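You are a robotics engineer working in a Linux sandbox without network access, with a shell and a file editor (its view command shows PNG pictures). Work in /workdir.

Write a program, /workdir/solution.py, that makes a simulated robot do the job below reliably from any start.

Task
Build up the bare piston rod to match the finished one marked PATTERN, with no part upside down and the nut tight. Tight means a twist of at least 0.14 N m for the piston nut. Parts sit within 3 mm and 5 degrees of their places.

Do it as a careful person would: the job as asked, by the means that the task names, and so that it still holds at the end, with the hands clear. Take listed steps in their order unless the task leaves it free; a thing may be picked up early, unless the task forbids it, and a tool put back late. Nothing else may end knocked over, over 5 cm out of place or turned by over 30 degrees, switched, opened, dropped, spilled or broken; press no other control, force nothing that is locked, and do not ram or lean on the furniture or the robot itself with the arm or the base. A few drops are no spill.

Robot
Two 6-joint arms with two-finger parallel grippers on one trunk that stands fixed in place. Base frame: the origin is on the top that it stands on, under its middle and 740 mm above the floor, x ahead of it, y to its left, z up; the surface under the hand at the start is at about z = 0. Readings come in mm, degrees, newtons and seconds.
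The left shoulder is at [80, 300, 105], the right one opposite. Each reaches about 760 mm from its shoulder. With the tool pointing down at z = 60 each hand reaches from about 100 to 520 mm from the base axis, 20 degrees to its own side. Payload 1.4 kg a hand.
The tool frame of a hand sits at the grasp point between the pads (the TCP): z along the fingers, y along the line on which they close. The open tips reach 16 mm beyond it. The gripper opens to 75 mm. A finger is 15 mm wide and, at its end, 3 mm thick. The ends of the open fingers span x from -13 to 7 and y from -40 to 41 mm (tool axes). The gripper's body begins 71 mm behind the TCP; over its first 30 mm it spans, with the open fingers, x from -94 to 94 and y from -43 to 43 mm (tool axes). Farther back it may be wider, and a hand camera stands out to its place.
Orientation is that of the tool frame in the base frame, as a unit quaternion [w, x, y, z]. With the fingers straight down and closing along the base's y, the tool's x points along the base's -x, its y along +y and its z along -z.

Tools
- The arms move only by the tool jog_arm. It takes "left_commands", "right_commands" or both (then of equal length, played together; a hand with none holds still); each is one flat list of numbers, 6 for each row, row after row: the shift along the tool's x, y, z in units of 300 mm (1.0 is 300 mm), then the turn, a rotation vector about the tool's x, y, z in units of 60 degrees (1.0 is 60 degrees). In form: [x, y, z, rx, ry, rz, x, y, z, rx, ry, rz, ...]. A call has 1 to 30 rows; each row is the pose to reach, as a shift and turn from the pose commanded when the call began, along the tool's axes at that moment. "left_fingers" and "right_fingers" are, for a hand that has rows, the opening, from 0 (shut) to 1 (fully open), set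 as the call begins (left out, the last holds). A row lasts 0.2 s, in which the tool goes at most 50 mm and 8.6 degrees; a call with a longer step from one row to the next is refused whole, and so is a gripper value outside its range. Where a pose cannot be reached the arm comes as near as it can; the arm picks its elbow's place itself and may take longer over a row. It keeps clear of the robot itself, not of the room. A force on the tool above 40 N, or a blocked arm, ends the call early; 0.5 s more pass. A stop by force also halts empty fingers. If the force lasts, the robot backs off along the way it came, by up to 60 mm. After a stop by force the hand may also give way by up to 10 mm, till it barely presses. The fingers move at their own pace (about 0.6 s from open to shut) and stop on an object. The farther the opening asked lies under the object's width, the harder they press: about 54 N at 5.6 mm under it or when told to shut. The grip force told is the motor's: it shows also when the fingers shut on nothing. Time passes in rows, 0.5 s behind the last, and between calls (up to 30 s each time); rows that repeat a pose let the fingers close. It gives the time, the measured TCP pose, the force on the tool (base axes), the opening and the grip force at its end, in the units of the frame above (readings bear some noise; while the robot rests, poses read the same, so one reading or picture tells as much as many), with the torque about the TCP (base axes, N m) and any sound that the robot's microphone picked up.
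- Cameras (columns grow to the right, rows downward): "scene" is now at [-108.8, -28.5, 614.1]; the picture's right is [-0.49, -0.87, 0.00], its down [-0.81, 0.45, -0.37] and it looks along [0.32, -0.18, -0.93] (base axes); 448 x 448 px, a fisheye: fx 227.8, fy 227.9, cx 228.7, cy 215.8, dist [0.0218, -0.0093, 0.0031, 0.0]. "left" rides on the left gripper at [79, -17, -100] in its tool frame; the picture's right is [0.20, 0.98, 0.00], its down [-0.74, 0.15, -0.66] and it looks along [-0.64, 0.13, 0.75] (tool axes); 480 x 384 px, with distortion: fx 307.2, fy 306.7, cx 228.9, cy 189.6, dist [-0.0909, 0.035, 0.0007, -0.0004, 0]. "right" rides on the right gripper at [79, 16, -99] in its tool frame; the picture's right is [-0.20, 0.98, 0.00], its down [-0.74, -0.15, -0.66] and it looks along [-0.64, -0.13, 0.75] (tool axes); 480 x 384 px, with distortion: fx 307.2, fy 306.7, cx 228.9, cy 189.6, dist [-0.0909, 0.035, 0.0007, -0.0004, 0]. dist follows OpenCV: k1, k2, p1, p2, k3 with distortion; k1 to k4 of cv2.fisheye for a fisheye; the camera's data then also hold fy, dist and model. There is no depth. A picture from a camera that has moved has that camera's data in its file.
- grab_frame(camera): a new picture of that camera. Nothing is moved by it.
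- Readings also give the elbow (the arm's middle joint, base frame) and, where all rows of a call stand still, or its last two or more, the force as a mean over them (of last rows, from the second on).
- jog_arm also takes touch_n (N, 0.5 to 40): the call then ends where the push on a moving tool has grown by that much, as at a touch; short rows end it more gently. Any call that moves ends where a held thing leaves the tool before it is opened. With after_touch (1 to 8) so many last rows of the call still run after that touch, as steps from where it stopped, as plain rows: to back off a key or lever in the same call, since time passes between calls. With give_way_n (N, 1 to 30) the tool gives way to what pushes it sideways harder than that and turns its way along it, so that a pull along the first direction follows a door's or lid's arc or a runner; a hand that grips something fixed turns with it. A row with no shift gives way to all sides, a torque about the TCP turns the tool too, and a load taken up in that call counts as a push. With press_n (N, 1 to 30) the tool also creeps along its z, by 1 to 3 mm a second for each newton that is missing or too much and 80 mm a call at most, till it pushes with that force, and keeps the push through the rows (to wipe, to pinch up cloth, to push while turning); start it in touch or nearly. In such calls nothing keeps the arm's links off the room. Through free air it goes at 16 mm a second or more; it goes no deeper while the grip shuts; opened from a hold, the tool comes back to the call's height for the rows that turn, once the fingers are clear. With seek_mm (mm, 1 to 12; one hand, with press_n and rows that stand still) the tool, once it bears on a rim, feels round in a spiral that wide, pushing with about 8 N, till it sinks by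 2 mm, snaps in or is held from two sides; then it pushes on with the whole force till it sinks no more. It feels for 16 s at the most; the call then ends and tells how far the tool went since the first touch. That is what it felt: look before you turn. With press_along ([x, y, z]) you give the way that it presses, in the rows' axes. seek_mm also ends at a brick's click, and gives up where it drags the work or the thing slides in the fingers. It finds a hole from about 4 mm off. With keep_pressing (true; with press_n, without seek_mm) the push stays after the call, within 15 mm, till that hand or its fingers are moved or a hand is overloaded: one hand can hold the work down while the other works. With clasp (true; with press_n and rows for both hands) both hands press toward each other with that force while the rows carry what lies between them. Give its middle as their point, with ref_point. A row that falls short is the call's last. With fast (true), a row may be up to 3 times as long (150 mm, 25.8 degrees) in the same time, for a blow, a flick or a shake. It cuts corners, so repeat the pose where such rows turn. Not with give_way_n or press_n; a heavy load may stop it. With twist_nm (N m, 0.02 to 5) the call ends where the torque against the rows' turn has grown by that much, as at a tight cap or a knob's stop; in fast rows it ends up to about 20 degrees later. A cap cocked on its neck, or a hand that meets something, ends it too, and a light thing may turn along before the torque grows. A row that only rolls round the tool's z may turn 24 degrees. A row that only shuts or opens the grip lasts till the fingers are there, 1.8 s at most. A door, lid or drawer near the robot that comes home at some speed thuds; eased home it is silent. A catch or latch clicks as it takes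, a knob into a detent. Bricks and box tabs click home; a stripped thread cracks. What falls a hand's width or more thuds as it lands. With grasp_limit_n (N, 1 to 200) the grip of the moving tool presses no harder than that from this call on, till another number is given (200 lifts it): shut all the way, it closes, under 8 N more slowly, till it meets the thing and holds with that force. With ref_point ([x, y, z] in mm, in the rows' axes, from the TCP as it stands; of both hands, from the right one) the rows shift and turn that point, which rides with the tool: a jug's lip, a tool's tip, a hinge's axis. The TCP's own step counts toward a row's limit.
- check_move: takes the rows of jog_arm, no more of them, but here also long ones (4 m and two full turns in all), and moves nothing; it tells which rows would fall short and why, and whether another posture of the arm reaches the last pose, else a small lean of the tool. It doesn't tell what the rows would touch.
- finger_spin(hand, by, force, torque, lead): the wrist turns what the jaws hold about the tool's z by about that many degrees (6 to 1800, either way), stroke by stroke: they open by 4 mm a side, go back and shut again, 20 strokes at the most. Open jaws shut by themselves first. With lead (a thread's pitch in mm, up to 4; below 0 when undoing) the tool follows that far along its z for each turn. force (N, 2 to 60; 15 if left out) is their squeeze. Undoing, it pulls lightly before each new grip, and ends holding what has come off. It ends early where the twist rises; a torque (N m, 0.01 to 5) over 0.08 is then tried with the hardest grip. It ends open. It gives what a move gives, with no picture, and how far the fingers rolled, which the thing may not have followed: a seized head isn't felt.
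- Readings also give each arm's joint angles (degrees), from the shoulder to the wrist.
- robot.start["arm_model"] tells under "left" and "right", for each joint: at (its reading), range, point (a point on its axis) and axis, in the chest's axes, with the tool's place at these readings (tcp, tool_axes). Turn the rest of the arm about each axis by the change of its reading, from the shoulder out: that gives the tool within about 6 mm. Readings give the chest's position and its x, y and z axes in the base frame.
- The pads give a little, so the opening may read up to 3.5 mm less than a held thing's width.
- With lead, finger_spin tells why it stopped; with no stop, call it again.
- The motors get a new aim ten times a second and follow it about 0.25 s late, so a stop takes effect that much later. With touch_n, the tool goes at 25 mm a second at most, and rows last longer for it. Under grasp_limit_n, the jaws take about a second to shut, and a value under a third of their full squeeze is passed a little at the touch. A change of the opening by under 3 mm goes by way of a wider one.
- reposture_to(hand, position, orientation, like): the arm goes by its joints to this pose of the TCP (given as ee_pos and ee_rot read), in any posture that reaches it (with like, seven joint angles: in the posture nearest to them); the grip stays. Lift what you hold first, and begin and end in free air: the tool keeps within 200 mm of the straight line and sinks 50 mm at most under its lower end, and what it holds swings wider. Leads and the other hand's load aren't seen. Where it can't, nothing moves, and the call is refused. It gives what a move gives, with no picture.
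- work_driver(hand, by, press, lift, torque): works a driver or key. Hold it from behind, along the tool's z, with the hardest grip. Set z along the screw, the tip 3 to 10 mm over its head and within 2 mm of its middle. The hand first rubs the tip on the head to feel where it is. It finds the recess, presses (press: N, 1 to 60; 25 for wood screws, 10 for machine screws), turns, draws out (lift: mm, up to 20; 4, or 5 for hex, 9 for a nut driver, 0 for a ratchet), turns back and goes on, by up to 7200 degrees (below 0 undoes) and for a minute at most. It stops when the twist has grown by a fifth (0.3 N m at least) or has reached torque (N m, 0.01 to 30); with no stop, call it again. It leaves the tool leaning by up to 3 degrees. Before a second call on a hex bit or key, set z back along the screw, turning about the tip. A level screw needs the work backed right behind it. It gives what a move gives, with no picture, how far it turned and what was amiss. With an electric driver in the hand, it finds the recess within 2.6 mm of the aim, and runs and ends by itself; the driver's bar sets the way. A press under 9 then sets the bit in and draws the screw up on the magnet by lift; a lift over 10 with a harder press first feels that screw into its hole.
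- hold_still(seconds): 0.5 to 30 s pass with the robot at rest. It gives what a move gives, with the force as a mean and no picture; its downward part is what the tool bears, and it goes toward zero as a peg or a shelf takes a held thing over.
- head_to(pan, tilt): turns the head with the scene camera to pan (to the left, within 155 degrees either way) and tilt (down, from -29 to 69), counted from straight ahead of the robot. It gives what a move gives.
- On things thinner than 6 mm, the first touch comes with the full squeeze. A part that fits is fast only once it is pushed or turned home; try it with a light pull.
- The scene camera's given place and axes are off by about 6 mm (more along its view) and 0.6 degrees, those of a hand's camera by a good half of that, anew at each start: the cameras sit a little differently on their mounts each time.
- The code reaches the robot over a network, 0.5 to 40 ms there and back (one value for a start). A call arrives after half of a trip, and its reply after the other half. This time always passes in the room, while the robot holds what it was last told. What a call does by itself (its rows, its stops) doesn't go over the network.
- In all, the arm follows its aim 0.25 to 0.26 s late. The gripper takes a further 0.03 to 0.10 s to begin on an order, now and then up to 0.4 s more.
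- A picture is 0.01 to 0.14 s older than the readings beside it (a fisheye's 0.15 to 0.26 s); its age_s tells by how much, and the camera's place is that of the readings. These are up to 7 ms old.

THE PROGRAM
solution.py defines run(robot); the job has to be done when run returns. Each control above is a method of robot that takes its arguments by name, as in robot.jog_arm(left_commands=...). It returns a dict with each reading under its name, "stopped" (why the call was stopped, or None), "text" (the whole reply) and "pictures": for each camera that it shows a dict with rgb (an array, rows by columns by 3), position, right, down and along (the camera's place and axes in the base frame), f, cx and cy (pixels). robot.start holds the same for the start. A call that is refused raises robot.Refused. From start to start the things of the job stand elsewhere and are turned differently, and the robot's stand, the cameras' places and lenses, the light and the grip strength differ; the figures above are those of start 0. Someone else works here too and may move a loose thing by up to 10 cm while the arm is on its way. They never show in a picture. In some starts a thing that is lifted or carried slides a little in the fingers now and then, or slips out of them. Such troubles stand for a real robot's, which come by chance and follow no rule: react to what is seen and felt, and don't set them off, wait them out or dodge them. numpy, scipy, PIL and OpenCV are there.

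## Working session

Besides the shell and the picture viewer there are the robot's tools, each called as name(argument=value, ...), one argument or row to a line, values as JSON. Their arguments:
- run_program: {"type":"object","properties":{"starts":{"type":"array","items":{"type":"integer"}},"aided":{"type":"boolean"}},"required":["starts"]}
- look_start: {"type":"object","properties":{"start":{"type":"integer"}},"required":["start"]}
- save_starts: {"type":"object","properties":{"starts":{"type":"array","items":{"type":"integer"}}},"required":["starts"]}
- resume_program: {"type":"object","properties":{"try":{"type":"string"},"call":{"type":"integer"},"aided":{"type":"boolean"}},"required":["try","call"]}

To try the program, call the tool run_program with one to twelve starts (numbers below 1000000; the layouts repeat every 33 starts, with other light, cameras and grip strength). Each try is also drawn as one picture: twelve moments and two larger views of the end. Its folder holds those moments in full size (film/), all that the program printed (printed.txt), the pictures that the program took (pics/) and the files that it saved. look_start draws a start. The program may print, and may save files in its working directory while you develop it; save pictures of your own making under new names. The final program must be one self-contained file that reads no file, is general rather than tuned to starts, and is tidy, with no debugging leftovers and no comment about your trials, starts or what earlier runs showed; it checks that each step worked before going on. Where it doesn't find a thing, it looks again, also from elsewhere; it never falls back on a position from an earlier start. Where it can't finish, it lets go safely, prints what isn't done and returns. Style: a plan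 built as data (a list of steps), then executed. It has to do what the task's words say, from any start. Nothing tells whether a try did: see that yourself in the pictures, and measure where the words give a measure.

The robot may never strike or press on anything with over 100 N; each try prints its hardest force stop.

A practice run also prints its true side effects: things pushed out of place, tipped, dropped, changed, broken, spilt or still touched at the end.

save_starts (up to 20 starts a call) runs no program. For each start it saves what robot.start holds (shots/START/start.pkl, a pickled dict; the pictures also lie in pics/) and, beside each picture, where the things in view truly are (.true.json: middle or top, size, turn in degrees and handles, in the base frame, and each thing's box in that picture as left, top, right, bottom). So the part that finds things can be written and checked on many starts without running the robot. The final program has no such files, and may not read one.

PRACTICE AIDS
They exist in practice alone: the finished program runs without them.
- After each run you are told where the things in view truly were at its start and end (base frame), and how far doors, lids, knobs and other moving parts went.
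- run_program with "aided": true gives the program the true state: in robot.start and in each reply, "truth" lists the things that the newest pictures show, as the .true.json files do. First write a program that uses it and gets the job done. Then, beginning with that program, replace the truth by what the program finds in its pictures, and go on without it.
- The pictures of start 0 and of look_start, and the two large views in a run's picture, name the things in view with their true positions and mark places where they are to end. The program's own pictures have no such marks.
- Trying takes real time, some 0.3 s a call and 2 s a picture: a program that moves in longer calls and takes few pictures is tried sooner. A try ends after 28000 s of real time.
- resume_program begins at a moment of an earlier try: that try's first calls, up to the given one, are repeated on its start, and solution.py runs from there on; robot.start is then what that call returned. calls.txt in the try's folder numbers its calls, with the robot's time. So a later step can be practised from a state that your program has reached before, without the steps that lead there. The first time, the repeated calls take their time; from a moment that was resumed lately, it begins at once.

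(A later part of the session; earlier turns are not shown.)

```bash
cd /workdir && cat src/p7_rod.py src/p8_plan.py dev/harness.py dev/full.py dev/build.sh dev/ed.py
```

```text
# ------------------------------------------------------------- work on the rod

THREAD_PITCH = 1.5
NUT_RESTS = 199.0       # height of the nut's middle before its thread takes
NUT_OPENING = 31.0
LIGHT_GRIP = 12.0       # N; lets a part on the rod align itself instead of wedging
TIGHT = 0.4             # N m as read; well over the 0.14 asked, since the joints' friction shows in it


def sight_rod(room, view, screens=(), reach=16):
    """The stand's pose as this picture shows it: the rod's end and the plate are found first, each by itself."""
    whole, guess = stand_shape(3, room.seated), room.stand
    head = Shape(1).cylinder(5.6, THREAD_FOOT, ROD_TOP, (False, True), chamfer=0.5)
    for part in (PISTON, RING):
        if part in room.seated:
            part.added_to(head, part.seat)
    top = apply(search(view, head, guess, reach, screens=screens), ROD_TOP * UP)
    foot = search(view, plate_shape(3), guess, reach, screens=[*screens, (whole, guess @ shift(z=12))])[:3, 3]
    start = shift(*top) @ swing(guess[:3, 2], top - foot) @ shift(*-guess[:3, 3]) @ guess @ shift(z=-ROD_TOP)
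    fit = fit_edges([view], whole, start, (4, 4, 2, 1, 1, 1), (4, 3, 2, 1.5, 1.5), screens, prior=guess)
    debug("rod", fit.quality, to_vector(inv(guess @ shift(z=ROD_TOP)) @ fit.pose @ shift(z=ROD_TOP)))
    if fit.quality < 0.3:
        raise Trouble("the rod's end does not show well")
    return fit.pose


def side_view(rig, guess, parts, doubt=1):
    """A picture of a stand that bears these parts, and the stand's pose in it; `doubt` widens the search."""
    view = view_of(rig, apply(guess, 115 * UP), (200 + 10 * doubt, 240 + 20 * doubt), 34)
    if view is None:
        raise Trouble("no hand gets a view of the rod")
    shape = stand_shape(3, parts)
    start = search(view, shape, guess, 19 * doubt, (-2.5, 0, 2.5), (0, -20, 20)[:doubt])
    fit = fit_edges([view], shape, start, doubt * np.array([6, 6, 4, 1.2, 1.2, 2.5]), (5, 4, 3, 2, 1.5, 1.5))
    debug("side view", fit.quality, fit.seen, to_vector(inv(guess) @ fit.pose))
    if fit.quality < 0.35:
        raise Trouble("the rod does not show well from the side")
    return view, fit.pose


def fit_on_rod(view, stand, part, heights, others):
    """The best fit of a part at about one of these heights on a rod that also bears the others; in the stand's frame."""
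    screens = [(stand_shape(9, others), stand)]
    fit = max((fit_edges([view], part.shape, stand @ shift(z=height) @ spin, (0.8, 0.8, 2, 0.8, 0.8, 15), (3, 2, 1.5, 1.5), screens)
               for height in heights for spin in part.spins), key=lambda fit: fit.quality)
    return Fit(inv(stand) @ fit.pose, fit.quality)


def compare(view, stand):
    """Check that a stand bears all parts, each at its seat."""
    for part in PARTS:
        fit = fit_on_rod(view, stand, part, [part.seat], [other for other in PARTS if other is not part])
        debug("compare", part.name, fit.quality, fit.pose[2, 3] - part.seat)
        if fit.quality < 0.35 or abs(fit.pose[2, 3] - part.seat) > 3:
            raise Trouble(f"the {part.name} is not seen in its place")


def inspect(rig, part, expected):
    """A part's pose in the stand's frame, or None. At other heights than the expected ones, three views must agree."""
    others, sights = [other for other in rig.room.seated if other is not part], []
    for _ in range(3):
        sights.append(side_view(rig, rig.room.stand, others))
        fit = fit_on_rod(*sights[-1], part, expected, others)
        debug("on rod", part.name, fit.quality, fit.pose[:3, 3] - part.seat * UP)
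        if fit.quality > 0.42:
            return fit.pose
    fit = max((min((fit_on_rod(*sight, part, [height], others) for sight in sights), key=lambda fit: fit.quality)
               for height in np.arange(part.seat, hover_height(part) - 9, 3)), key=lambda fit: fit.quality)
    debug("along rod", part.name, fit.quality, fit.pose[:3, 3] - part.seat * UP)
    return fit.pose if fit.quality > 0.35 else None


def come_over_rod(arm, part, grip):
    """Sight the rod from beside its end and move over it; gives its pose and the hand's turn about it."""
    arm.other.park()
    spin = turn("z", AZIMUTHS[rod_reach(arm, part, grip).argmax()])
    offsets = turn("z", [0, 45, -45, 90, -90])[:, :3, :3] @ unit(-grip[:3, 2] * [1, 1, 0]) * (1.5 * part.radius + 14)
    beside = arm.rig.room.stand @ spin @ shift(*offsets.T) @ shift(z=hover_height(part)) @ grip
    arm.travel(beside[np.minimum(arm.comfort(beside[:, None], arm.gap, ("rod", part)), 3).argmax()])
    view = arm.look()
    if arm.part:
        measure_held(arm, view)
        grip = inv(arm.held)
    stand = sight_rod(arm.rig.room, view, [(part.shape, arm.pose @ arm.held)] if arm.part else [])
    arm.settle(stand @ spin @ shift(z=hover_height(part)) @ grip, 2)
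    return stand, spin


def sight_past_load(arm, stand):
    """Measure the held part and, in the same picture, the stand under it; gives the stand's pose."""
    view = arm.look()
    measure_held(arm, view)
    fit = fit_edges([view], stand_shape(3, arm.rig.room.seated), stand, (2, 2, 1, 0.5, 0.5, 0.5), (5, 4, 3, 2, 1.5),
                    [(arm.part.shape, arm.pose @ arm.held)])
    debug("again", fit.quality, to_vector(inv(stand @ shift(z=ROD_TOP)) @ fit.pose @ shift(z=ROD_TOP)), where(arm, fit.pose))
    return fit.pose if fit.quality > 0.3 else stand


def line_up(arm):
    """Hold the part right over the rod's end; gives the stand's pose and the part's turn about the rod."""
    part = arm.part
    stand, spin = come_over_rod(arm, part, inv(arm.held))
    arm.settle(stand @ spin @ shift(z=hover_height(part) - 7) @ inv(arm.held), 1.2)
    stand = sight_past_load(arm, stand)
    arm.settle(stand @ spin @ shift(z=hover_height(part) - 9) @ inv(arm.held), 0.6)
    return stand, spin


def take_again(rig, part, height):
    """Grip a part that has stuck on the rod at this height; gives the arm, the stand's pose and the part's turn."""
    grip = grip_on(0, -40, part.pinch)
    arm = max(rig.arms.values(), key=lambda arm: rod_reach(arm, part, grip).max())
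    arm.set_fingers(opening_for(part))
    stand, spin = come_over_rod(arm, part, grip)
    arm.settle(stand @ spin @ shift(z=height) @ grip, 1.5)
    close_on(arm, part, stand @ spin @ shift(z=height))
    arm.stance = part.on_end[0]
    return arm, stand, spin


def lower(arm, stand, spin, goal):
    """Slide the held part down the rod till its middle is at `goal`, and let go of it."""
    def height():
        return (inv(stand) @ arm.pose @ arm.held)[2, 3]

    def at(z):
        return stand @ spin @ shift(z=z) @ inv(arm.held)

    def push_to(z, force):
        stopped = arm.jog(line_of(arm.pose, at(z), 3), touch_n=force)
        debug("   push", z - goal, height() - goal, where(arm, stand @ spin), arm.reading("force"), (stopped or "")[27:62], tr(arm.rig, part))
        return stopped

    part = arm.part
    ledge = part.ledge + part.height / 2
    past = ledge - min(3, 0.6 * (ledge - goal))
    for z in np.arange(ledge + 3, height() - 4, 11)[::-1]:
        if push_to(z, 12):
            break
    for attempt in range(4 if part is NUT else 6):
        if height() < past:
            break
        if attempt % 2:
            arm.press_down(8, seek_mm=3 if part is NUT else 4)
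            debug("   seek", height() - goal, where(arm, stand @ spin), arm.reading("force"), tr(arm.rig, part))
        else:
            push_to(max(ledge - 10, goal - 2), 9)
    if height() > past:
        raise Trouble(f"the {part.name} does not go onto the rod")
    if part is NUT:
        seen = inv(sight_past_load(arm, stand)) @ arm.pose @ arm.held
        if np.linalg.norm(apply(seen, [0, 0, -part.height / 2])[:2]) > 1.8:
            raise Trouble("the nut is not over the rod's middle")
    elif height() > goal + 5:
        arm.set_fingers(0, LIGHT_GRIP)
        arm.glide(at(height()))
        for _ in range(3):
            if push_to(goal - 1, 14) and height() > goal + 5:
                arm.press_down(12)
                debug("   press", height() - goal, where(arm, stand @ spin), arm.reading("force"), tr(arm.rig, part))
            if height() < goal + 5:
                break
            measure_held(arm, arm.look())
    let_go(arm, part.width + 12)
    debug("   let go", height() - goal, arm.reading("force"), tr(arm.rig, part))
    arm.glide(at(hover_height(part)))


def mount(rig, part):
    """Put a part on the rod, from wherever it is now, and see that it sits there."""
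    room, goal = rig.room, NUT_RESTS if part is NUT else part.seat
    if room.maybe_on_rod is not part or rig.holder(part):
        arm = fetch(rig, part)
        stand, spin = line_up(arm)
        room.maybe_on_rod, room.last_seen[part] = part, stand[:3, 3]
        lower(arm, stand, spin, goal)
    pose = inspect(rig, part, [goal])
    if pose is None:
        room.maybe_on_rod = None
        raise Trouble(f"the {part.name} is not on the rod")
    if pose[2, 3] > goal + 2.5:
        lower(*take_again(rig, part, pose[2, 3]), goal)
        raise Trouble(f"the {part.name} had stuck on the rod")
    room.seated.append(part)
    room.maybe_on_rod = None


def choose_stroke(rig, nut):
    """The arm, and its poses about the nut's middle over one clockwise stroke that starts on the flats."""
    options = []
    for arm, pitch, sweep in itertools.product(rig.arms.values(), (30, 35, 40, 45, 50), (120, 60)):
        ways = grip_on(heading(nut) + np.arange(0, 360, 60)[:, None] - np.arange(0, sweep + 1, 7.5), pitch, (6, 6))
        tested = np.concatenate([ways[:, :1] @ shift(z=-45), ways[:, ::2]], 1)
        rating = arm.comfort(rig.room.stand @ shift(z=NUT.seat + 6) @ tested, NUT_OPENING, ("rod", "clutter"))
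        options.append((min(rating.max(), sweep / 20) + rating.max() / 100 + pitch / 1000, arm, ways[rating.argmax()]))
    rating, arm, way = max(options, key=lambda option: option[0])
    debug("strokes", arm.side, rating, len(way), round(angle(way[0][:3, 2], -UP)))
    if rating < 0.5:
        raise Trouble("no hand has room to turn the nut")
    return arm, way


def twist(arm, way):
    """Turn the gripped nut through one stroke, in small steps once it resists; gives whether it has come tight."""
    gap, readings = arm.gap, [0.0]
    if arm.jog(way[1:], twist_nm=0.25):
        done = int(np.argmin([arm.miss(pose) for pose in way]))
        debug("   stop", done, arm.rig.state["stopped"][27:70])
        for _ in range(2 * (len(way) - 1 - done)):
            arm.send([to_vector(inv(way[0]) @ way[1]) / 2 / ROW_UNITS])
            readings.append(arm.reading("torque")[2])
            debug("   twist", readings[-1], arm.gap - gap)
            if min(readings[-2:]) > TIGHT or arm.gap > gap + 0.7:
                return True
    debug("stroke", arm.reading("torque")[2], arm.gap, round(arm.miss(way[-1]), 1), tr(arm.rig, NUT))
    return False


def tighten(rig):
    """Screw the nut down, stroke by stroke, till its twist has grown."""
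    room, heights = rig.room, np.arange(NUT.seat, NUT_RESTS + 1, 2.5)
    nut = inspect(rig, NUT, heights) if NUT in room.seated else None
    if nut is None:
        room.seated = list(PARTS[:-1])
        mount(rig, NUT)
        raise Trouble("the nut had come off the rod")
    arm, stroke = choose_stroke(rig, nut)
    sweep = 7.5 * (len(stroke) - 1)
    heights = (nut[2, 3] - np.arange(0, 10, sweep / 360) * THREAD_PITCH).clip(NUT.seat + 3)
    arm.other.park()
    arm.travel(room.stand @ shift(z=heights[0]) @ stroke[0] @ shift(z=-45), NUT_OPENING)
    stand = sight_rod(room, arm.look())
    arm.settle(stand @ shift(z=heights[0]) @ stroke[0] @ shift(z=-20), 1.5)
    for height in heights:
        way = stand @ shift(z=height) @ stroke
        arm.settle(way[0], 1.2)
        arm.set_fingers(0)
        if not NUT.width - 4 < arm.gap < NUT.width + 3:
            raise Trouble("the fingers missed the nut")
        tight = twist(arm, shift(z=-1.5) @ way)
        arm.set_fingers(NUT_OPENING)
        if tight:
            arm.glide(arm.pose @ shift(z=-45))
            nut = inspect(rig, NUT, [NUT.seat])
            if nut is None or nut[2, 3] > NUT.seat + 3:
                raise Trouble("the nut resists before it is down")
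            return
        arm.jog(way[::-1][1:])
    raise Trouble("the nut does not come tight")


# -------------------------------------------------------------------- the plan

def read_pattern(rig):
    """See that the PATTERN bears the parts as they are listed, and where it stands."""
    view, pattern = side_view(rig, rig.room.pattern, PARTS, doubt=3)
    compare(view, pattern)
    rig.room.pattern = shift(*pattern[:2, 3]) @ turn("z", heading(pattern))


def check_rod(rig):
    compare(*side_view(rig, rig.room.stand, PARTS))


def clear_hands(rig):
    for arm in rig.arms.values():
        if arm.part is not None:
            set_down(arm)
    for arm in rig.arms.values():
        arm.park()


def recover(rig):
    """After a setback: see what the hands still hold and get them into free air."""
    rig.call("hold_still", seconds=1.5)
    for arm in rig.arms.values():
        if arm.part is not None and arm.gap < arm.part.width - 5:
            rig.room.last_seen[arm.part], arm.part = arm.pose[:3, 3], None
        if arm.reading("grasp_force") > 5:
            arm.set_fingers(0 if arm.part else min(arm.gap + 14, FULL_OPENING))
        arm.withdraw()


@dataclass
class Step:
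    name: str
    action: callable
    arguments: tuple = ()
    tries: int = 4


PLAN = [
    Step("find the rod and the PATTERN", find_the_stands),
    *[Step(f"calibrate the {side} arm", calibrate, (side,)) for side in SIDES],
    Step("read the PATTERN", read_pattern),
    Step("find the loose parts", find_parts),
    *[Step(f"put the {part.name} on the rod", mount, (part,), tries=10) for part in PARTS],
    Step("screw the nut tight", tighten),
    Step("compare the rod with the PATTERN", check_rod),
    Step("clear the hands", clear_hands),
]


def carry_out(rig, step):
    for attempt in range(step.tries):
        try:
            if attempt and rig.room:
                recover(rig)
            step.action(rig, *step.arguments)
            return True
        except Trouble as trouble:
            print(f"{step.name}: {trouble}")
            debug("   trouble", tr(rig))
    return False


def run(robot, first=0, rig=None):
    rig = rig or Rig(robot)
    for index, step in list(enumerate(PLAN))[first:]:
        if not carry_out(rig, step):
            print("Not done: " + "; ".join(left.name for left in PLAN[index:-1]))
            if rig.room:
                carry_out(rig, Step("get free", recover))
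                carry_out(rig, PLAN[-1])
            return
    print("Done.")


import os,pickle,time,traceback,base64,zlib
np.set_printoptions(precision=1,suppress=True,linewidth=200)
LOG=[]; T0=time.time()
def debug(*a): _print(f'[{len(LOG)}]',*[np.round(x,2) if isinstance(x,float) else x for x in a],file=open('debug.txt','a'),flush=True)
_print=print
def print(*a): _print(f'[{len(LOG)}]',*[str(x)[:150] for x in a]); debug('##',*a)
_call,_look,_picture=Rig.call,Arm.look,Rig.picture
def _slim(r): return {k:v for k,v in r.items() if k not in('pictures','arm_model')}
def call(self,control,**a):
    try: r=_call(self,control,**a)
    except Trouble: LOG.append(dict(control=control,args=a,r=None)); raise
    LOG.append(dict(control=control,args=a,r=_slim(r))); return r
def picture(self,camera):
    g=self.robot.grab_frame(camera=camera); LOG.append(dict(control='grab',cam=camera,pic=g['pictures'][camera],r=_slim(g))); return g['pictures'][camera]
def look(self,*a):
    v=_look(self,*a); room=self.rig.room
    LOG[-1].update(tool=self.pose,mount=self.mount,gap=self.gap,part=self.part and self.part.name,held=self.held,stand=room.stand,seated=[p.name for p in room.seated],where=sys._getframe(1).f_code.co_name,state=dump(self.rig)); return v
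import sys
Rig.call,Arm.look,Rig.picture=call,look,picture
def dump(rig):
    L=lambda T:np.asarray(T).tolist()
    return dict(stand=L(rig.room.stand),pattern=L(rig.room.pattern),loose={p.name:L(T) for p,T in rig.room.loose.items()},seated=[p.name for p in rig.room.seated],maybe=rig.room.maybe_on_rod and rig.room.maybe_on_rod.name,
        arms={s:dict(stance=L(a.stance),mount=L(a.mount),offsets=L(a.offsets),part=a.part and a.part.name,held=L(a.held)) for s,a in rig.arms.items()})
def restore(rig,d):
    P={p.name:p for p in PARTS}; P[None]=None
    rig.room=Room(np.array(d['stand']),np.array(d['pattern'])); rig.room.loose={P[n]:np.array(T) for n,T in d['loose'].items()}; rig.room.seated=[P[n] for n in d['seated']]
    for s,a in rig.arms.items():
        e=d['arms'][s]; rig.room.maybe_on_rod=P[d.get('maybe')]; a.stance=np.array(e.get('stance',np.eye(4))); a.mount,a.offsets,a.part,a.held=np.array(e['mount']),np.array(e['offsets']),P[e['part']],np.array(e['held'])
NAMES={'cylinder gland':'gland','stop tube':'stop tube','banded piston':'piston','cushion ring':'cushion ring','piston nut':'nut'}
def tr(rig,part=None): return [(NAMES[t['name']][:5],*np.round(t['centre'],1).tolist(),round(t['tilt'])) for t in rig.state.get('truth',[]) if part is None or NAMES[t['name']]==part.name]
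def where(arm,axis):
    P=inv(axis)@arm.pose@arm.held
    return np.r_[apply(P,[0,0,-arm.part.height/2])[:2],np.degrees(P[:2,2])]
def guarded(main):
    def run(robot):
        try: main(robot)
        except Exception as e:
            print('CRASH',repr(e)[:200],[(f.name,f.lineno) for f in traceback.extract_tb(e.__traceback__)][-4:])
        finally:
            pickle.dump(LOG,open('log.pkl','wb')); print('calls',len(LOG),'real',round(time.time()-T0))
    return run
def resumed(robot):
    class Shim:
        def __getattr__(s,n): return getattr(robot,n)
    s=Shim(); pic=dict(rgb=np.zeros((8,8,3),np.uint8),position=[0,0,0],right=[1,0,0],down=[0,1,0],along=[0,0,1],f=1,fy=1,cx=0,cy=0,dist=[0]*5,model='radial')
    rng=[[-148,173],[-88,118],[0,0],[2,175],[-88,88],[2,178],[-118,118]]
    s.start=dict(robot.start,pictures=dict(left=pic,right=pic),arm_model={k:dict(range=RANGES[k]) for k in SIDES})
    if 'left_ee_pos' not in s.start: s.start.update({k:v for k,v in robot.hold_still(seconds=.5).items() if k!='pictures'})
    rig=Rig(s); restore(rig,STATE); return rig
RANGES={'left': [[-148.0, 173.0], [-88.0, 118.0], [0.0, 0.0], [2.0, 175.0], [-88.0, 88.0], [2.0, 178.0], [-118.0, 118.0]], 'right': [[-148.0, 173.0], [-88.0, 118.0], [0.0, 0.0], [2.0, 175.0], [-88.0, 88.0], [2.0, 178.0], [-118.0, 118.0]]}
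run=guarded(run)
#!/bin/bash
cd /workdir; cat src/p[1-8]*.py dev/harness.py "$@" > solution.py; python -c "import solution"
def sub(name,old,new,count=1):
    import glob
    p=glob.glob(f'/workdir/src/{name}*.py')[0]; s=open(p).read()
    assert s.count(old)>=1,(name,old[:60]); assert count!=1 or s.count(old)==1,('many',old[:60])
    open(p,'w').write(s.replace(old,new))
def swap(name,head,new):
    """replace the def/class starting with head (up to the next def at the same indent)"""
    import glob,re
    p=glob.glob(f'/workdir/src/{name}*.py')[0]; s=open(p).read(); i=s.index(head); ind=len(head)-len(head.lstrip())
    m=re.search(r'\n\n\n\S' if ind==0 else r'\n\n {0,%d}\S'%ind,s[i:]); j=i+m.start() if m else len(s.rstrip('\n'))
    open(p,'w').write(s[:i]+new.strip('\n')+s[j:])
```

```bash
cd /workdir && cat dev/logs.py dev/sab.py dev/t53.py dev/dbg.sh dev/txt.py dev/show.py dev/fake.py dev/state.py; ls runs | tail -40; nproc
```

```text
exec(open('/workdir/dev/fake.py').read())
P_={p.name:p for p in PARTS}
_c={}
def load(run):
    if run not in _c: _c[run]=pickle.load(open(glob.glob(f'/workdir/runs/{run}/log.pkl')[0],'rb'))
    return _c[run]
def vw(l):
    v=View(l['pic'],l['tool']@l['mount']); hand=Shape(1)
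    for body in [FINGER_HULL*[1,s,1]+[0,s*l['gap']/2,0] for s in(-1,1)]+[RACK_HULL]: v.cover(body,l['tool'],7); hand.hull(body)
    v.screens.append((hand,l['tool'])); return v
def room_of(l):
    d=l['state']; r=Room(np.array(d['stand']),np.array(d['pattern'])); r.loose={P_[n]:np.array(T) for n,T in d['loose'].items()}; r.seated=[P_[n] for n in d['seated']]; return r
def crop(v,items,c,half=60,scale=4,label=''):
    c=np.clip(np.round(c).astype(int),half,v.size-half); im=draw(v,items,scale,(c[0]-half,c[1]-half,c[0]+half,c[1]+half)).copy(); cv2.putText(im,label,(3,14),0,.5,(255,0,0)); return im
def px(v,shape,pose,screens=()):
    p=outline_in(v,shape,pose,screens)[1]; return p[v.frames(p)]
def truth(l,part): 
    t=[t for t in l['r'].get('truth',[]) if N[t['name']] is part]; return t[0] if t else None
def rig_at(run,n):
    """offline rig as it stood after call n"""
    L=load(run); rig=fake(1); d=[l for l in L[:n] if 'state' in l][-1]['state']
    rig.state=[l['r'] for l in L[:n] if l['r'] and 'clock' in l['r']][-1]; rig.room=room_of(dict(state=d))
    for s,a in rig.arms.items():
        e=d['arms'][s]; a.mount,a.offsets,a.part,a.held=np.array(e['mount']),np.array(e['offsets']),P_.get(e['part']),np.array(e['held'])
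    return rig
def debug(*a): print(*a)
def lay_down(rig,part):
    if not rig.holder(part):
        find_parts(rig,[part]); pick_up(rig,part)
    arm=rig.holder(part); n=800; rng=np.random.default_rng(int(abs(rig.room.stand[0,3])*1000)+len(LOG))
    side=shift(z=part.radius+2)@turn('y',90)
    places=shift(rng.uniform(100,470,n),rng.uniform(-400,400,n))@turn('z',rng.uniform(0,360,n))@side@turn('z',180*rng.integers(0,2,n))
    rating=arm.comfort(shift(z=[0,30,LIFT])@(places@inv(arm.held))[:,None],opening_for(part),('table',))
    low=(places@inv(arm.held))[:,2,2]
    ok=(rating>3)&(rig.room.free_around(places[:,:3,3])>part.radius+20)&(low<-.2)
    place=places[np.flatnonzero(ok)[0]]; goal=place@inv(arm.held); goal=shift(z=max(0,3-tip_height(goal)))@goal
    arm.other.park(); arm.travel(shift(z=LIFT)@goal); arm.settle(goal,2); let_go(arm,opening_for(part)); arm.glide(shift(z=LIFT+20)@goal)
    rig.call('hold_still',seconds=2); arm.look()
    rig.room.last_seen[part]=place[:3,3]+np.r_[rng.normal(size=2)*80,0]
    debug('laid',part.name,place[:3,3],tr(rig,part))
_main=run
def run(robot):
    rig=Rig(robot)
    for step in PLAN[:5]: assert carry_out(rig,step)
    k=int(abs(rig.room.stand[1,3])*997)%5
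    for i,part in enumerate(PARTS):
        if (i-k)%5 in (0,1,3): carry_out(rig,Step('lay',lay_down,(part,)))
        if not carry_out(rig,PLAN[5+i]): return
    print('mounted all')
run=guarded(run)
exec(open('/workdir/dev/logs.py').read())
N['stage chamber']=None
D=[]; S=[]
for d in sorted(glob.glob('/workdir/runs/01[678]_*')):
    run=d.split('/')[-1]
    if not os.path.exists(d+'/log.pkl'): continue
    L=load(run); seen=[]; last=None; st=None
    for i,l in enumerate(L):
        if l['r'] and 'clock' in l['r']: last=l['r']
        if 'state' in l: st=l['state']
        if l['control']!='grab': continue
        T=[t for t in l['r'].get('truth',[]) if N[t['name']]]
        if l['cam']=='scene': S.append(dict(run=run,i=i,pic=l['pic'],truth=T,r=last,state=st)); continue
        if l.get('part') or l['where'] not in('view_of','pick_up'): continue
        v=View(l['pic'],l['tool']@l['mount']); ly=[t for t in T if 60<t['tilt']<120 and t['centre'][2]<35 and v.frames(v.project(t['centre'])) and np.linalg.norm(t['centre']-v.pose[:3,3])<340]
        if ly or (i%7==0 and len(seen)<6 and run<'018'):
            seen.append(i); D.append(dict({k:l[k] for k in('pic','tool','mount','gap','state','where')},run=run,i=i,lying=ly,truth=T))
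    _c.clear()
pickle.dump(D,open('/workdir/dev/lying.pkl','wb')); pickle.dump(S,open('/workdir/dev/scenes.pkl','wb'))
import collections; print(len(D),len(S),collections.Counter((t['name'],d['run'][4:]) for d in D for t in d['lying']))
ims=[]
for name,n in (('banded piston',18),('cylinder gland',6),('stop tube',6),('cushion ring',6),('piston nut',6)):
    E=[(d,t) for d in D for t in d['lying'] if t['name']==name and vw(d).shows(vw(d).project(t['centre']))]
    for k in sorted(set(np.linspace(0,len(E)-1,n).astype(int))) if E else ():
        d,t=E[k]; v=vw(d); ims.append(crop(v,[],v.project(t['centre']),75,1,f"{d['run'][-2:]}:{d['i']+1}"))
ims=[cv2.resize(i,None,fx=1.3,fy=1.3) for i in ims]
sheet(ims,7)
#!/bin/bash
echo "===== $1"; awk -v a=$2 -v b=$3 '{n=substr($1,2)+0; if(n>=a&&n<=b)print}' /workdir/runs/$1/debug.txt | grep -v "trouble" | sed "s/np.float64//g; s/  */ /g" | cut -c1-${4:-190}
exec(open('/workdir/dev/logs.py').read())
for a in sys.argv[1:]:
    run,n=a.split(':'); L=load(run); l=L[int(n)-1]; A=l['args']; k=[k for k in A if 'commands' in k][0]; s=k[:-9]; sg=1 if s=='left' else -1
    prev=[x['r'] for x in L[:int(n)-1] if x['r'] and 'clock' in x['r']][-1]
    T=shift(*prev[s+'_ee_pos']); T[:3,:3]=Rotation.from_quat(np.roll(prev[s+'_ee_rot'],-1)).as_matrix()
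    rows=np.reshape(A[k],(-1,6))*ROW_UNITS; P=np.array([T@to_pose(r) for r in rows]); q=joint_angles(sg,P)
    print('==',a,s,'from',prev[s+'_joint angles']); 
    for i in sorted(set(np.linspace(0,len(q)-1,5).astype(int))): print('  row',i+1,P[i,:3,3].round(),q[i].round())
    if l['r']: print('  ended',l['r'][s+'_ee_pos'],l['r'][s+'_joint angles'],l['r'][s+'_force']); print('\n'.join('  | '+x[:260] for x in l['r']['text'].split('\n') if not x.startswith(('clock','left_','right_','chest','head','stops','left joints','right joints'))))
    else: print(np.abs(np.diff(rows,axis=0))[-3:].round(1))
import sys,pickle,glob,cv2,numpy as np
sys.path.insert(0,'/workdir/dev'); from geo import sheet
ims=[]
for a in sys.argv[3:]:
    run,idx=a.split(':'); L=pickle.load(open(glob.glob(f'/workdir/runs/{run}*/log.pkl')[0],'rb')); G=[i for i,l in enumerate(L) if l['control']=='grab']
    for i in idx.split(','):
        i=int(i); i=G[i] if i<0 else max(g for g in G if g<i); im=cv2.resize(L[i]['pic']['rgb'],None,fx=float(sys.argv[2]),fy=float(sys.argv[2]),interpolation=cv2.INTER_CUBIC); cv2.putText(im,f"{run}:{i+1} {L[i].get('where','')}",(3,14),0,.5,(255,0,0)); ims.append(im)
sheet(ims,int(sys.argv[1]))
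exec(open('/workdir/dev/env.py').read())
N={'cylinder gland':GLAND,'stop tube':TUBE,'banded piston':PISTON,'cushion ring':RING,'piston nut':NUT}
STANDS=pickle.load(open('/workdir/dev/stands.pkl','rb'))
class FR: pass
def fake(k):
    r=FR(); r.start=pickle.load(open(f'/workdir/shots/{k}/start.pkl','rb')); rig=Rig(r); rig.room=Room(*STANDS[k])
    for f in glob.glob(f'/workdir/shots/{k}/pics/*.true.json'):
        for t in json.load(open(f)).get('things',[]):
            p=N[t['name']]; rig.room.loose[p]=shift(*t['centre'])@turn('z',t['yaw']+30)@turn('x',t['tilt'])
    return rig
import sys,pickle,glob
L=pickle.load(open(glob.glob(f'/workdir/runs/{sys.argv[1]}*/log.pkl')[0],'rb')); n=int(sys.argv[2])
i=max(i for i,l in enumerate(L[:n]) if 'state' in l); print('state of call',i+1,L[i]['where'],file=sys.stderr)
open('/workdir/dev/state_.py','w').write('STATE='+repr(L[i]['state'])+'\n')
012_start9
013_start9
014_start9
015_start1
016_start33
016_start34
016_start35
016_start36
016_start37
016_start38
016_start39
016_start40
016_start41
016_start42
016_start43
016_start44
017_start45
017_start46
017_start48
017_start51
017_start52
017_start54
017_start60
017_start64
017_start65
017_start69
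017_start73
017_start77
018_start45
018_start48
018_start52
018_start53
018_start55
018_start56
018_start57
018_start58
018_start59
018_start61
018_start62
018_start64
2
```

```bash
cd /workdir && for d in runs/018_*; do echo "== $d"; grep "##" $d/debug.txt | cut -c1-150 | awk '{k=$0; sub(/^\[[0-9]+\] /,"",k); if(k!=p)print; p=k}' | head -14; done; cat dev/env.py dev/geo.py | head -60
```

```text
== runs/018_start45
[65] ## CRASH IndexError('index 0 is out of bounds for axis 0 with size 0') [('run', 1819), ('run', 1854), ('carry_out', 1764), ('lay_down', 1843)]
[65] ## calls 65 real 216
== runs/018_start48
[61] ## put the gland on the rod: the left arm was stopped on its way: stopped in row 9 (left hand): the held thing left the tool; the commanded pose 
[278] ## lay: the right hand fell short by 7 mm
[290] ## lay: the right hand fell short by 9 mm
[291] ## put the nut on the rod: the right arm was stopped on its way: stopped in row 9 (right hand): the held thing left the tool; the commanded pose
[318] ## put the nut on the rod: the right hand fell short by 6 mm
[327] ## put the nut on the rod: the right hand fell short by 5 mm
[335] ## put the nut on the rod: the right hand fell short by 7 mm
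[351] ## put the nut on the rod: the left arm was stopped: stopped in row 11 (left hand): the held thing left the tool; the commanded pose is now the 
[373] ## put the nut on the rod: the right hand fell short by 6 mm
[383] ## put the nut on the rod: the right hand fell short by 7 mm
[391] ## put the nut on the rod: the right hand fell short by 8 mm
[404] ## put the nut on the rod: the nut has left the fingers
[565] ## put the nut on the rod: not found: nut
[565] ## calls 565 real 2208
== runs/018_start52
[68] ## lay: the left arm was stopped: stopped in row 7 (left hand): the force on the tool passed its limit at 46 N (the readings are from after the s
[74] ## lay: the left arm was stopped: stopped in row 9 (left hand): the force on the tool passed its limit at 60 N (the readings are from after the s
[79] ## lay: the left arm was stopped: stopped in row 8 (left hand): the force on the tool passed its limit at 56 N (the readings are from after the s
[85] ## lay: the left arm was stopped: stopped in row 7 (left hand): the force on the tool passed its limit at 40 N (the readings are from after the s
[181] ## lay: the right hand fell short by 5 mm
[187] ## lay: the right hand fell short by 4 mm
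[388] ## put the piston on the rod: not found: piston
== runs/018_start53
[63] ## put the gland on the rod: the gland is not where it was
[354] ## mounted all
[354] ## calls 354 real 1158
== runs/018_start55
[116] ## lay: the stop tube is not where it was
[340] ## mounted all
[340] ## calls 340 real 1065
== runs/018_start56
[70] ## lay: the gland has left the fingers
[110] ## lay: the left hand fell short by 64 mm
[111] ## lay: the left arm finds no clear way
[112] ## put the gland on the rod: the left arm finds no clear way
[121] ## calls 121 real 1394
== runs/018_start57
[57] ## put the gland on the rod: the gland is not where it was
[380] ## put the piston on the rod: not found: piston
[430] ## put the piston on the rod: the right arm was stopped on its way: stopped in row 10 (right hand): the held thing left the tool; the commanded 
[449] ## put the piston on the rod: the right arm was stopped: stopped in row 12 (right hand): the held thing left the tool; the commanded pose is now
[470] ## put the piston on the rod: the left arm was stopped on its way: stopped in row 29 (left hand): the held thing left the tool; the commanded po
[653] ## put the piston on the rod: not found: piston
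[653] ## CRASH KeyError('stage chamber') [('run', 1819), ('run', 1855), ('carry_out', 1768), ('tr', 1813)]
[653] ## calls 653 real 3324
== runs/018_start58
[188] ## lay: the right arm finds no clear way
[359] ## put the piston on the rod: not found: piston
[1827] ## calls 1827 real 10478
== runs/018_start59
[63] ## CRASH IndexError('index 0 is out of bounds for axis 0 with size 0') [('run', 1819), ('run', 1854), ('carry_out', 1764), ('lay_down', 1843)]
[63] ## calls 63 real 215
== runs/018_start61
[58] ## put the gland on the rod: the left arm was stopped: stopped in row 11 (left hand): the held thing left the tool; the commanded pose is now the
[121] ## lay: the stop tube is not where it was
[140] ## lay: the right arm was stopped: stopped in row 9 (right hand): the force on the tool passed its limit at 42 N (the readings are from after th
[145] ## lay: the right arm was stopped: stopped in row 9 (right hand): the force on the tool passed its limit at 45 N (the readings are from after th
[146] ## put the stop tube on the rod: the right arm was stopped on its way: stopped in row 27 (right hand): the force on the tool passed its limit at
[235] ## lay: the left arm was stopped on its way: stopped in row 9 (left hand): the held thing left the tool; the commanded pose is now the measured 
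[280] ## put the cushion ring on the rod: the right arm was stopped on its way: stopped in row 22 (right hand): the held thing left the tool; the comm
[387] ## mounted all
[387] ## calls 387 real 1160
== runs/018_start62
[71] ## lay: the right arm was stopped: stopped in row 8 (right hand): the force on the tool passed its limit at 52 N (the readings are from after the
[76] ## lay: the right arm was stopped: stopped in row 9 (right hand): the force on the tool passed its limit at 53 N (the readings are from after the
[81] ## lay: the right arm was stopped: stopped in row 8 (right hand): the force on the tool passed its limit at 41 N (the readings are from after the
[86] ## lay: the right arm was stopped: stopped in row 6 (right hand): the force on the tool passed its limit at 40 N (the readings are from after the
[242] ## put the piston on the rod: the left hand fell short by 406 mm
[389] ## put the piston on the rod: not found: piston
[389] ## CRASH KeyError('stage chamber') [('run', 1819), ('run', 1855), ('carry_out', 1768), ('tr', 1813)]
[389] ## calls 389 real 2938
== runs/018_start64
[64] ## lay: the right arm was stopped: stopped in row 5 (right hand): the arm was blocked (forearm on something outside); the commanded pose is now t
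[68] ## lay: the robot refused a move: row 30 steps farther than a row can; nothing moved
[72] ## lay: the right arm was stopped: stopped in row 8 (right hand): the force on the tool passed its limit at 42 N (the readings are from after the
[76] ## lay: the right arm was stopped: stopped in row 5 (right hand): the force on the tool passed its limit at 41 N (the readings are from after the
[314] ## put the nut on the rod: the nut is not over the rod's middle
[318] ## put the nut on the rod: the right arm was stopped on its way: stopped in row 5 (right hand): the held thing left the tool; the commanded pose
[325] ## mounted all
[325] ## calls 325 real 1161
import pickle,glob,sys,json,time,os
sys.path.insert(0,'/workdir/dev')
for f in sorted(glob.glob('/workdir/src/p*.py')): exec(compile(open(f).read(),f,'exec'))
from geo import draw,sheet
np.set_printoptions(precision=2,suppress=True,linewidth=200)
def use(name): exec(compile(open(f'/workdir/dev/{name}.py').read().split("\nif __name__")[0],name,'exec'),globals())
import numpy as np, cv2
from scipy.spatial.transform import Rotation as Rot
from scipy.ndimage import map_coordinates
def unit(v):
    v=np.asarray(v,float); return v/np.maximum(np.linalg.norm(v,axis=-1,keepdims=True),1e-12)
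def frame(R=np.eye(3),p=(0,0,0)):
    T=np.eye(4); T[:3,:3]=R; T[:3,3]=p; return T
def inv(T): return frame(T[:3,:3].T,-T[:3,:3].T@T[:3,3])
def apply(T,P): return np.asarray(P,float)@T[:3,:3].T+T[:3,3]
def twist(x): return frame(Rot.from_rotvec(x[3:6],degrees=True).as_matrix(),x[:3])
def untwist(T): return np.r_[T[:3,3],Rot.from_matrix(T[:3,:3]).as_rotvec(degrees=True)]
class View:
    def __init__(s,pic):
        s.pic=pic; s.rgb=pic['rgb']; s.h,s.w=s.rgb.shape[:2]
        R=np.array([pic['right'],pic['down'],pic['along']],float).T
        s.T=frame(Rot.from_matrix(R).as_matrix(),pic['position'])
        s.f=np.array([pic['f'],pic.get('fy',pic['f'])]); s.c=np.array([pic['cx'],pic['cy']])
        s.k=np.array(pic['dist'],float); s.fish=pic['model']=='fisheye'
    def project(s,P):
        P=np.asarray(P,float); k=s.k
        if s.fish:
            r=np.maximum(np.hypot(P[...,0],P[...,1]),1e-9); t=np.arctan2(r,P[...,2]); t2=t*t
            return P[...,:2]*(t*(1+t2*(k[0]+t2*(k[1]+t2*(k[2]+t2*k[3]))))/r)[...,None]*s.f+s.c
        z=np.maximum(P[...,2],1e-3); x=P[...,0]/z; y=P[...,1]/z; r2=x*x+y*y
        g=1+r2*(k[0]+r2*(k[1]+r2*k[4]))
        return np.stack([x*g+2*k[2]*x*y+k[3]*(r2+2*x*x),y*g+k[2]*(r2+2*y*y)+2*k[3]*x*y],-1)*s.f+s.c
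    def rays(s,uv):
        uv=np.asarray(uv,float); K=np.array([[s.f[0],0,s.c[0]],[0,s.f[1],s.c[1]],[0,0,1]])
        u=(cv2.fisheye.undistortPoints if s.fish else cv2.undistortPoints)(uv.reshape(-1,1,2),K,s.k).reshape(-1,2)
        return unit(np.c_[u,np.ones(len(u))]).reshape(uv.shape[:-1]+(3,))

class Shape:
    """A body made of upright prisms and cylinders, with the edges that a camera sees on it."""
    def __init__(s,step=2.5):
        s.step=step; s.P=np.zeros((0,3)); s.D=np.zeros((0,3)); s.id=np.zeros(0,int); s.solids=[]; s.cyls=[]; s.holes=[]; s.n=0
    def _add(s,P,D):
        s.P=np.r_[s.P,P]; s.D=np.r_[s.D,np.broadcast_to(D,P.shape)]; s.id=np.r_[s.id,np.full(len(P),s.n)]; s.n+=1
    def line(s,a,b,n=None):
        a,b=np.array(a,float),np.array(b,float); n=n or max(1,int(round(np.linalg.norm(b-a)/s.step)))
        s._add(a+(b-a)*((np.arange(n)+1)/(n+1))[:,None],unit(b-a)); return s
    def circle(s,r,z,x=0,y=0,n=None):
        t=np.linspace(0,2*np.pi,n or max(8,int(round(2*np.pi*r/s.step))),endpoint=False)
        s._add(np.c_[x+r*np.cos(t),y+r*np.sin(t),np.full(len(t),z)],np.c_[-np.sin(t),np.cos(t),0*t]); return s
    def solid(s,poly,z0,z1):
        poly=np.array(poly,float); e=np.roll(poly,-1,0)-poly; n=unit(np.c_[e[:,1],-e[:,0],0*e[:,0]])
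        s.solids.append((np.r_[n,[[0,0,1],[0,0,-1]]],np.r_[(n[:,:2]*poly).sum(1),z1,-z0])); return s
    def prism(s,poly,z0,z1,n=None):
        for a,b in zip(poly,np.roll(poly,-1,0)):
            s.line([*a,z0],[*b,z0],n); s.line([*a,z1],[*b,z1],n); s.line([*a,z0],[*a,z1],n and n//2)
        return s.solid(poly,z0,z1)
    def box(s,x0,x1,y0,y1,z0,z1,n=None): return s.prism([(x0,y0),(x1,y0),(x1,y1),(x0,y1)],z0,z1,n)
    def cylinder(s,r,z0,z1,rims=(1,1),sides=True,n=None):
        for z,on in zip((z0,z1),rims):
            if on: s.circle(r,z,n=n)
```

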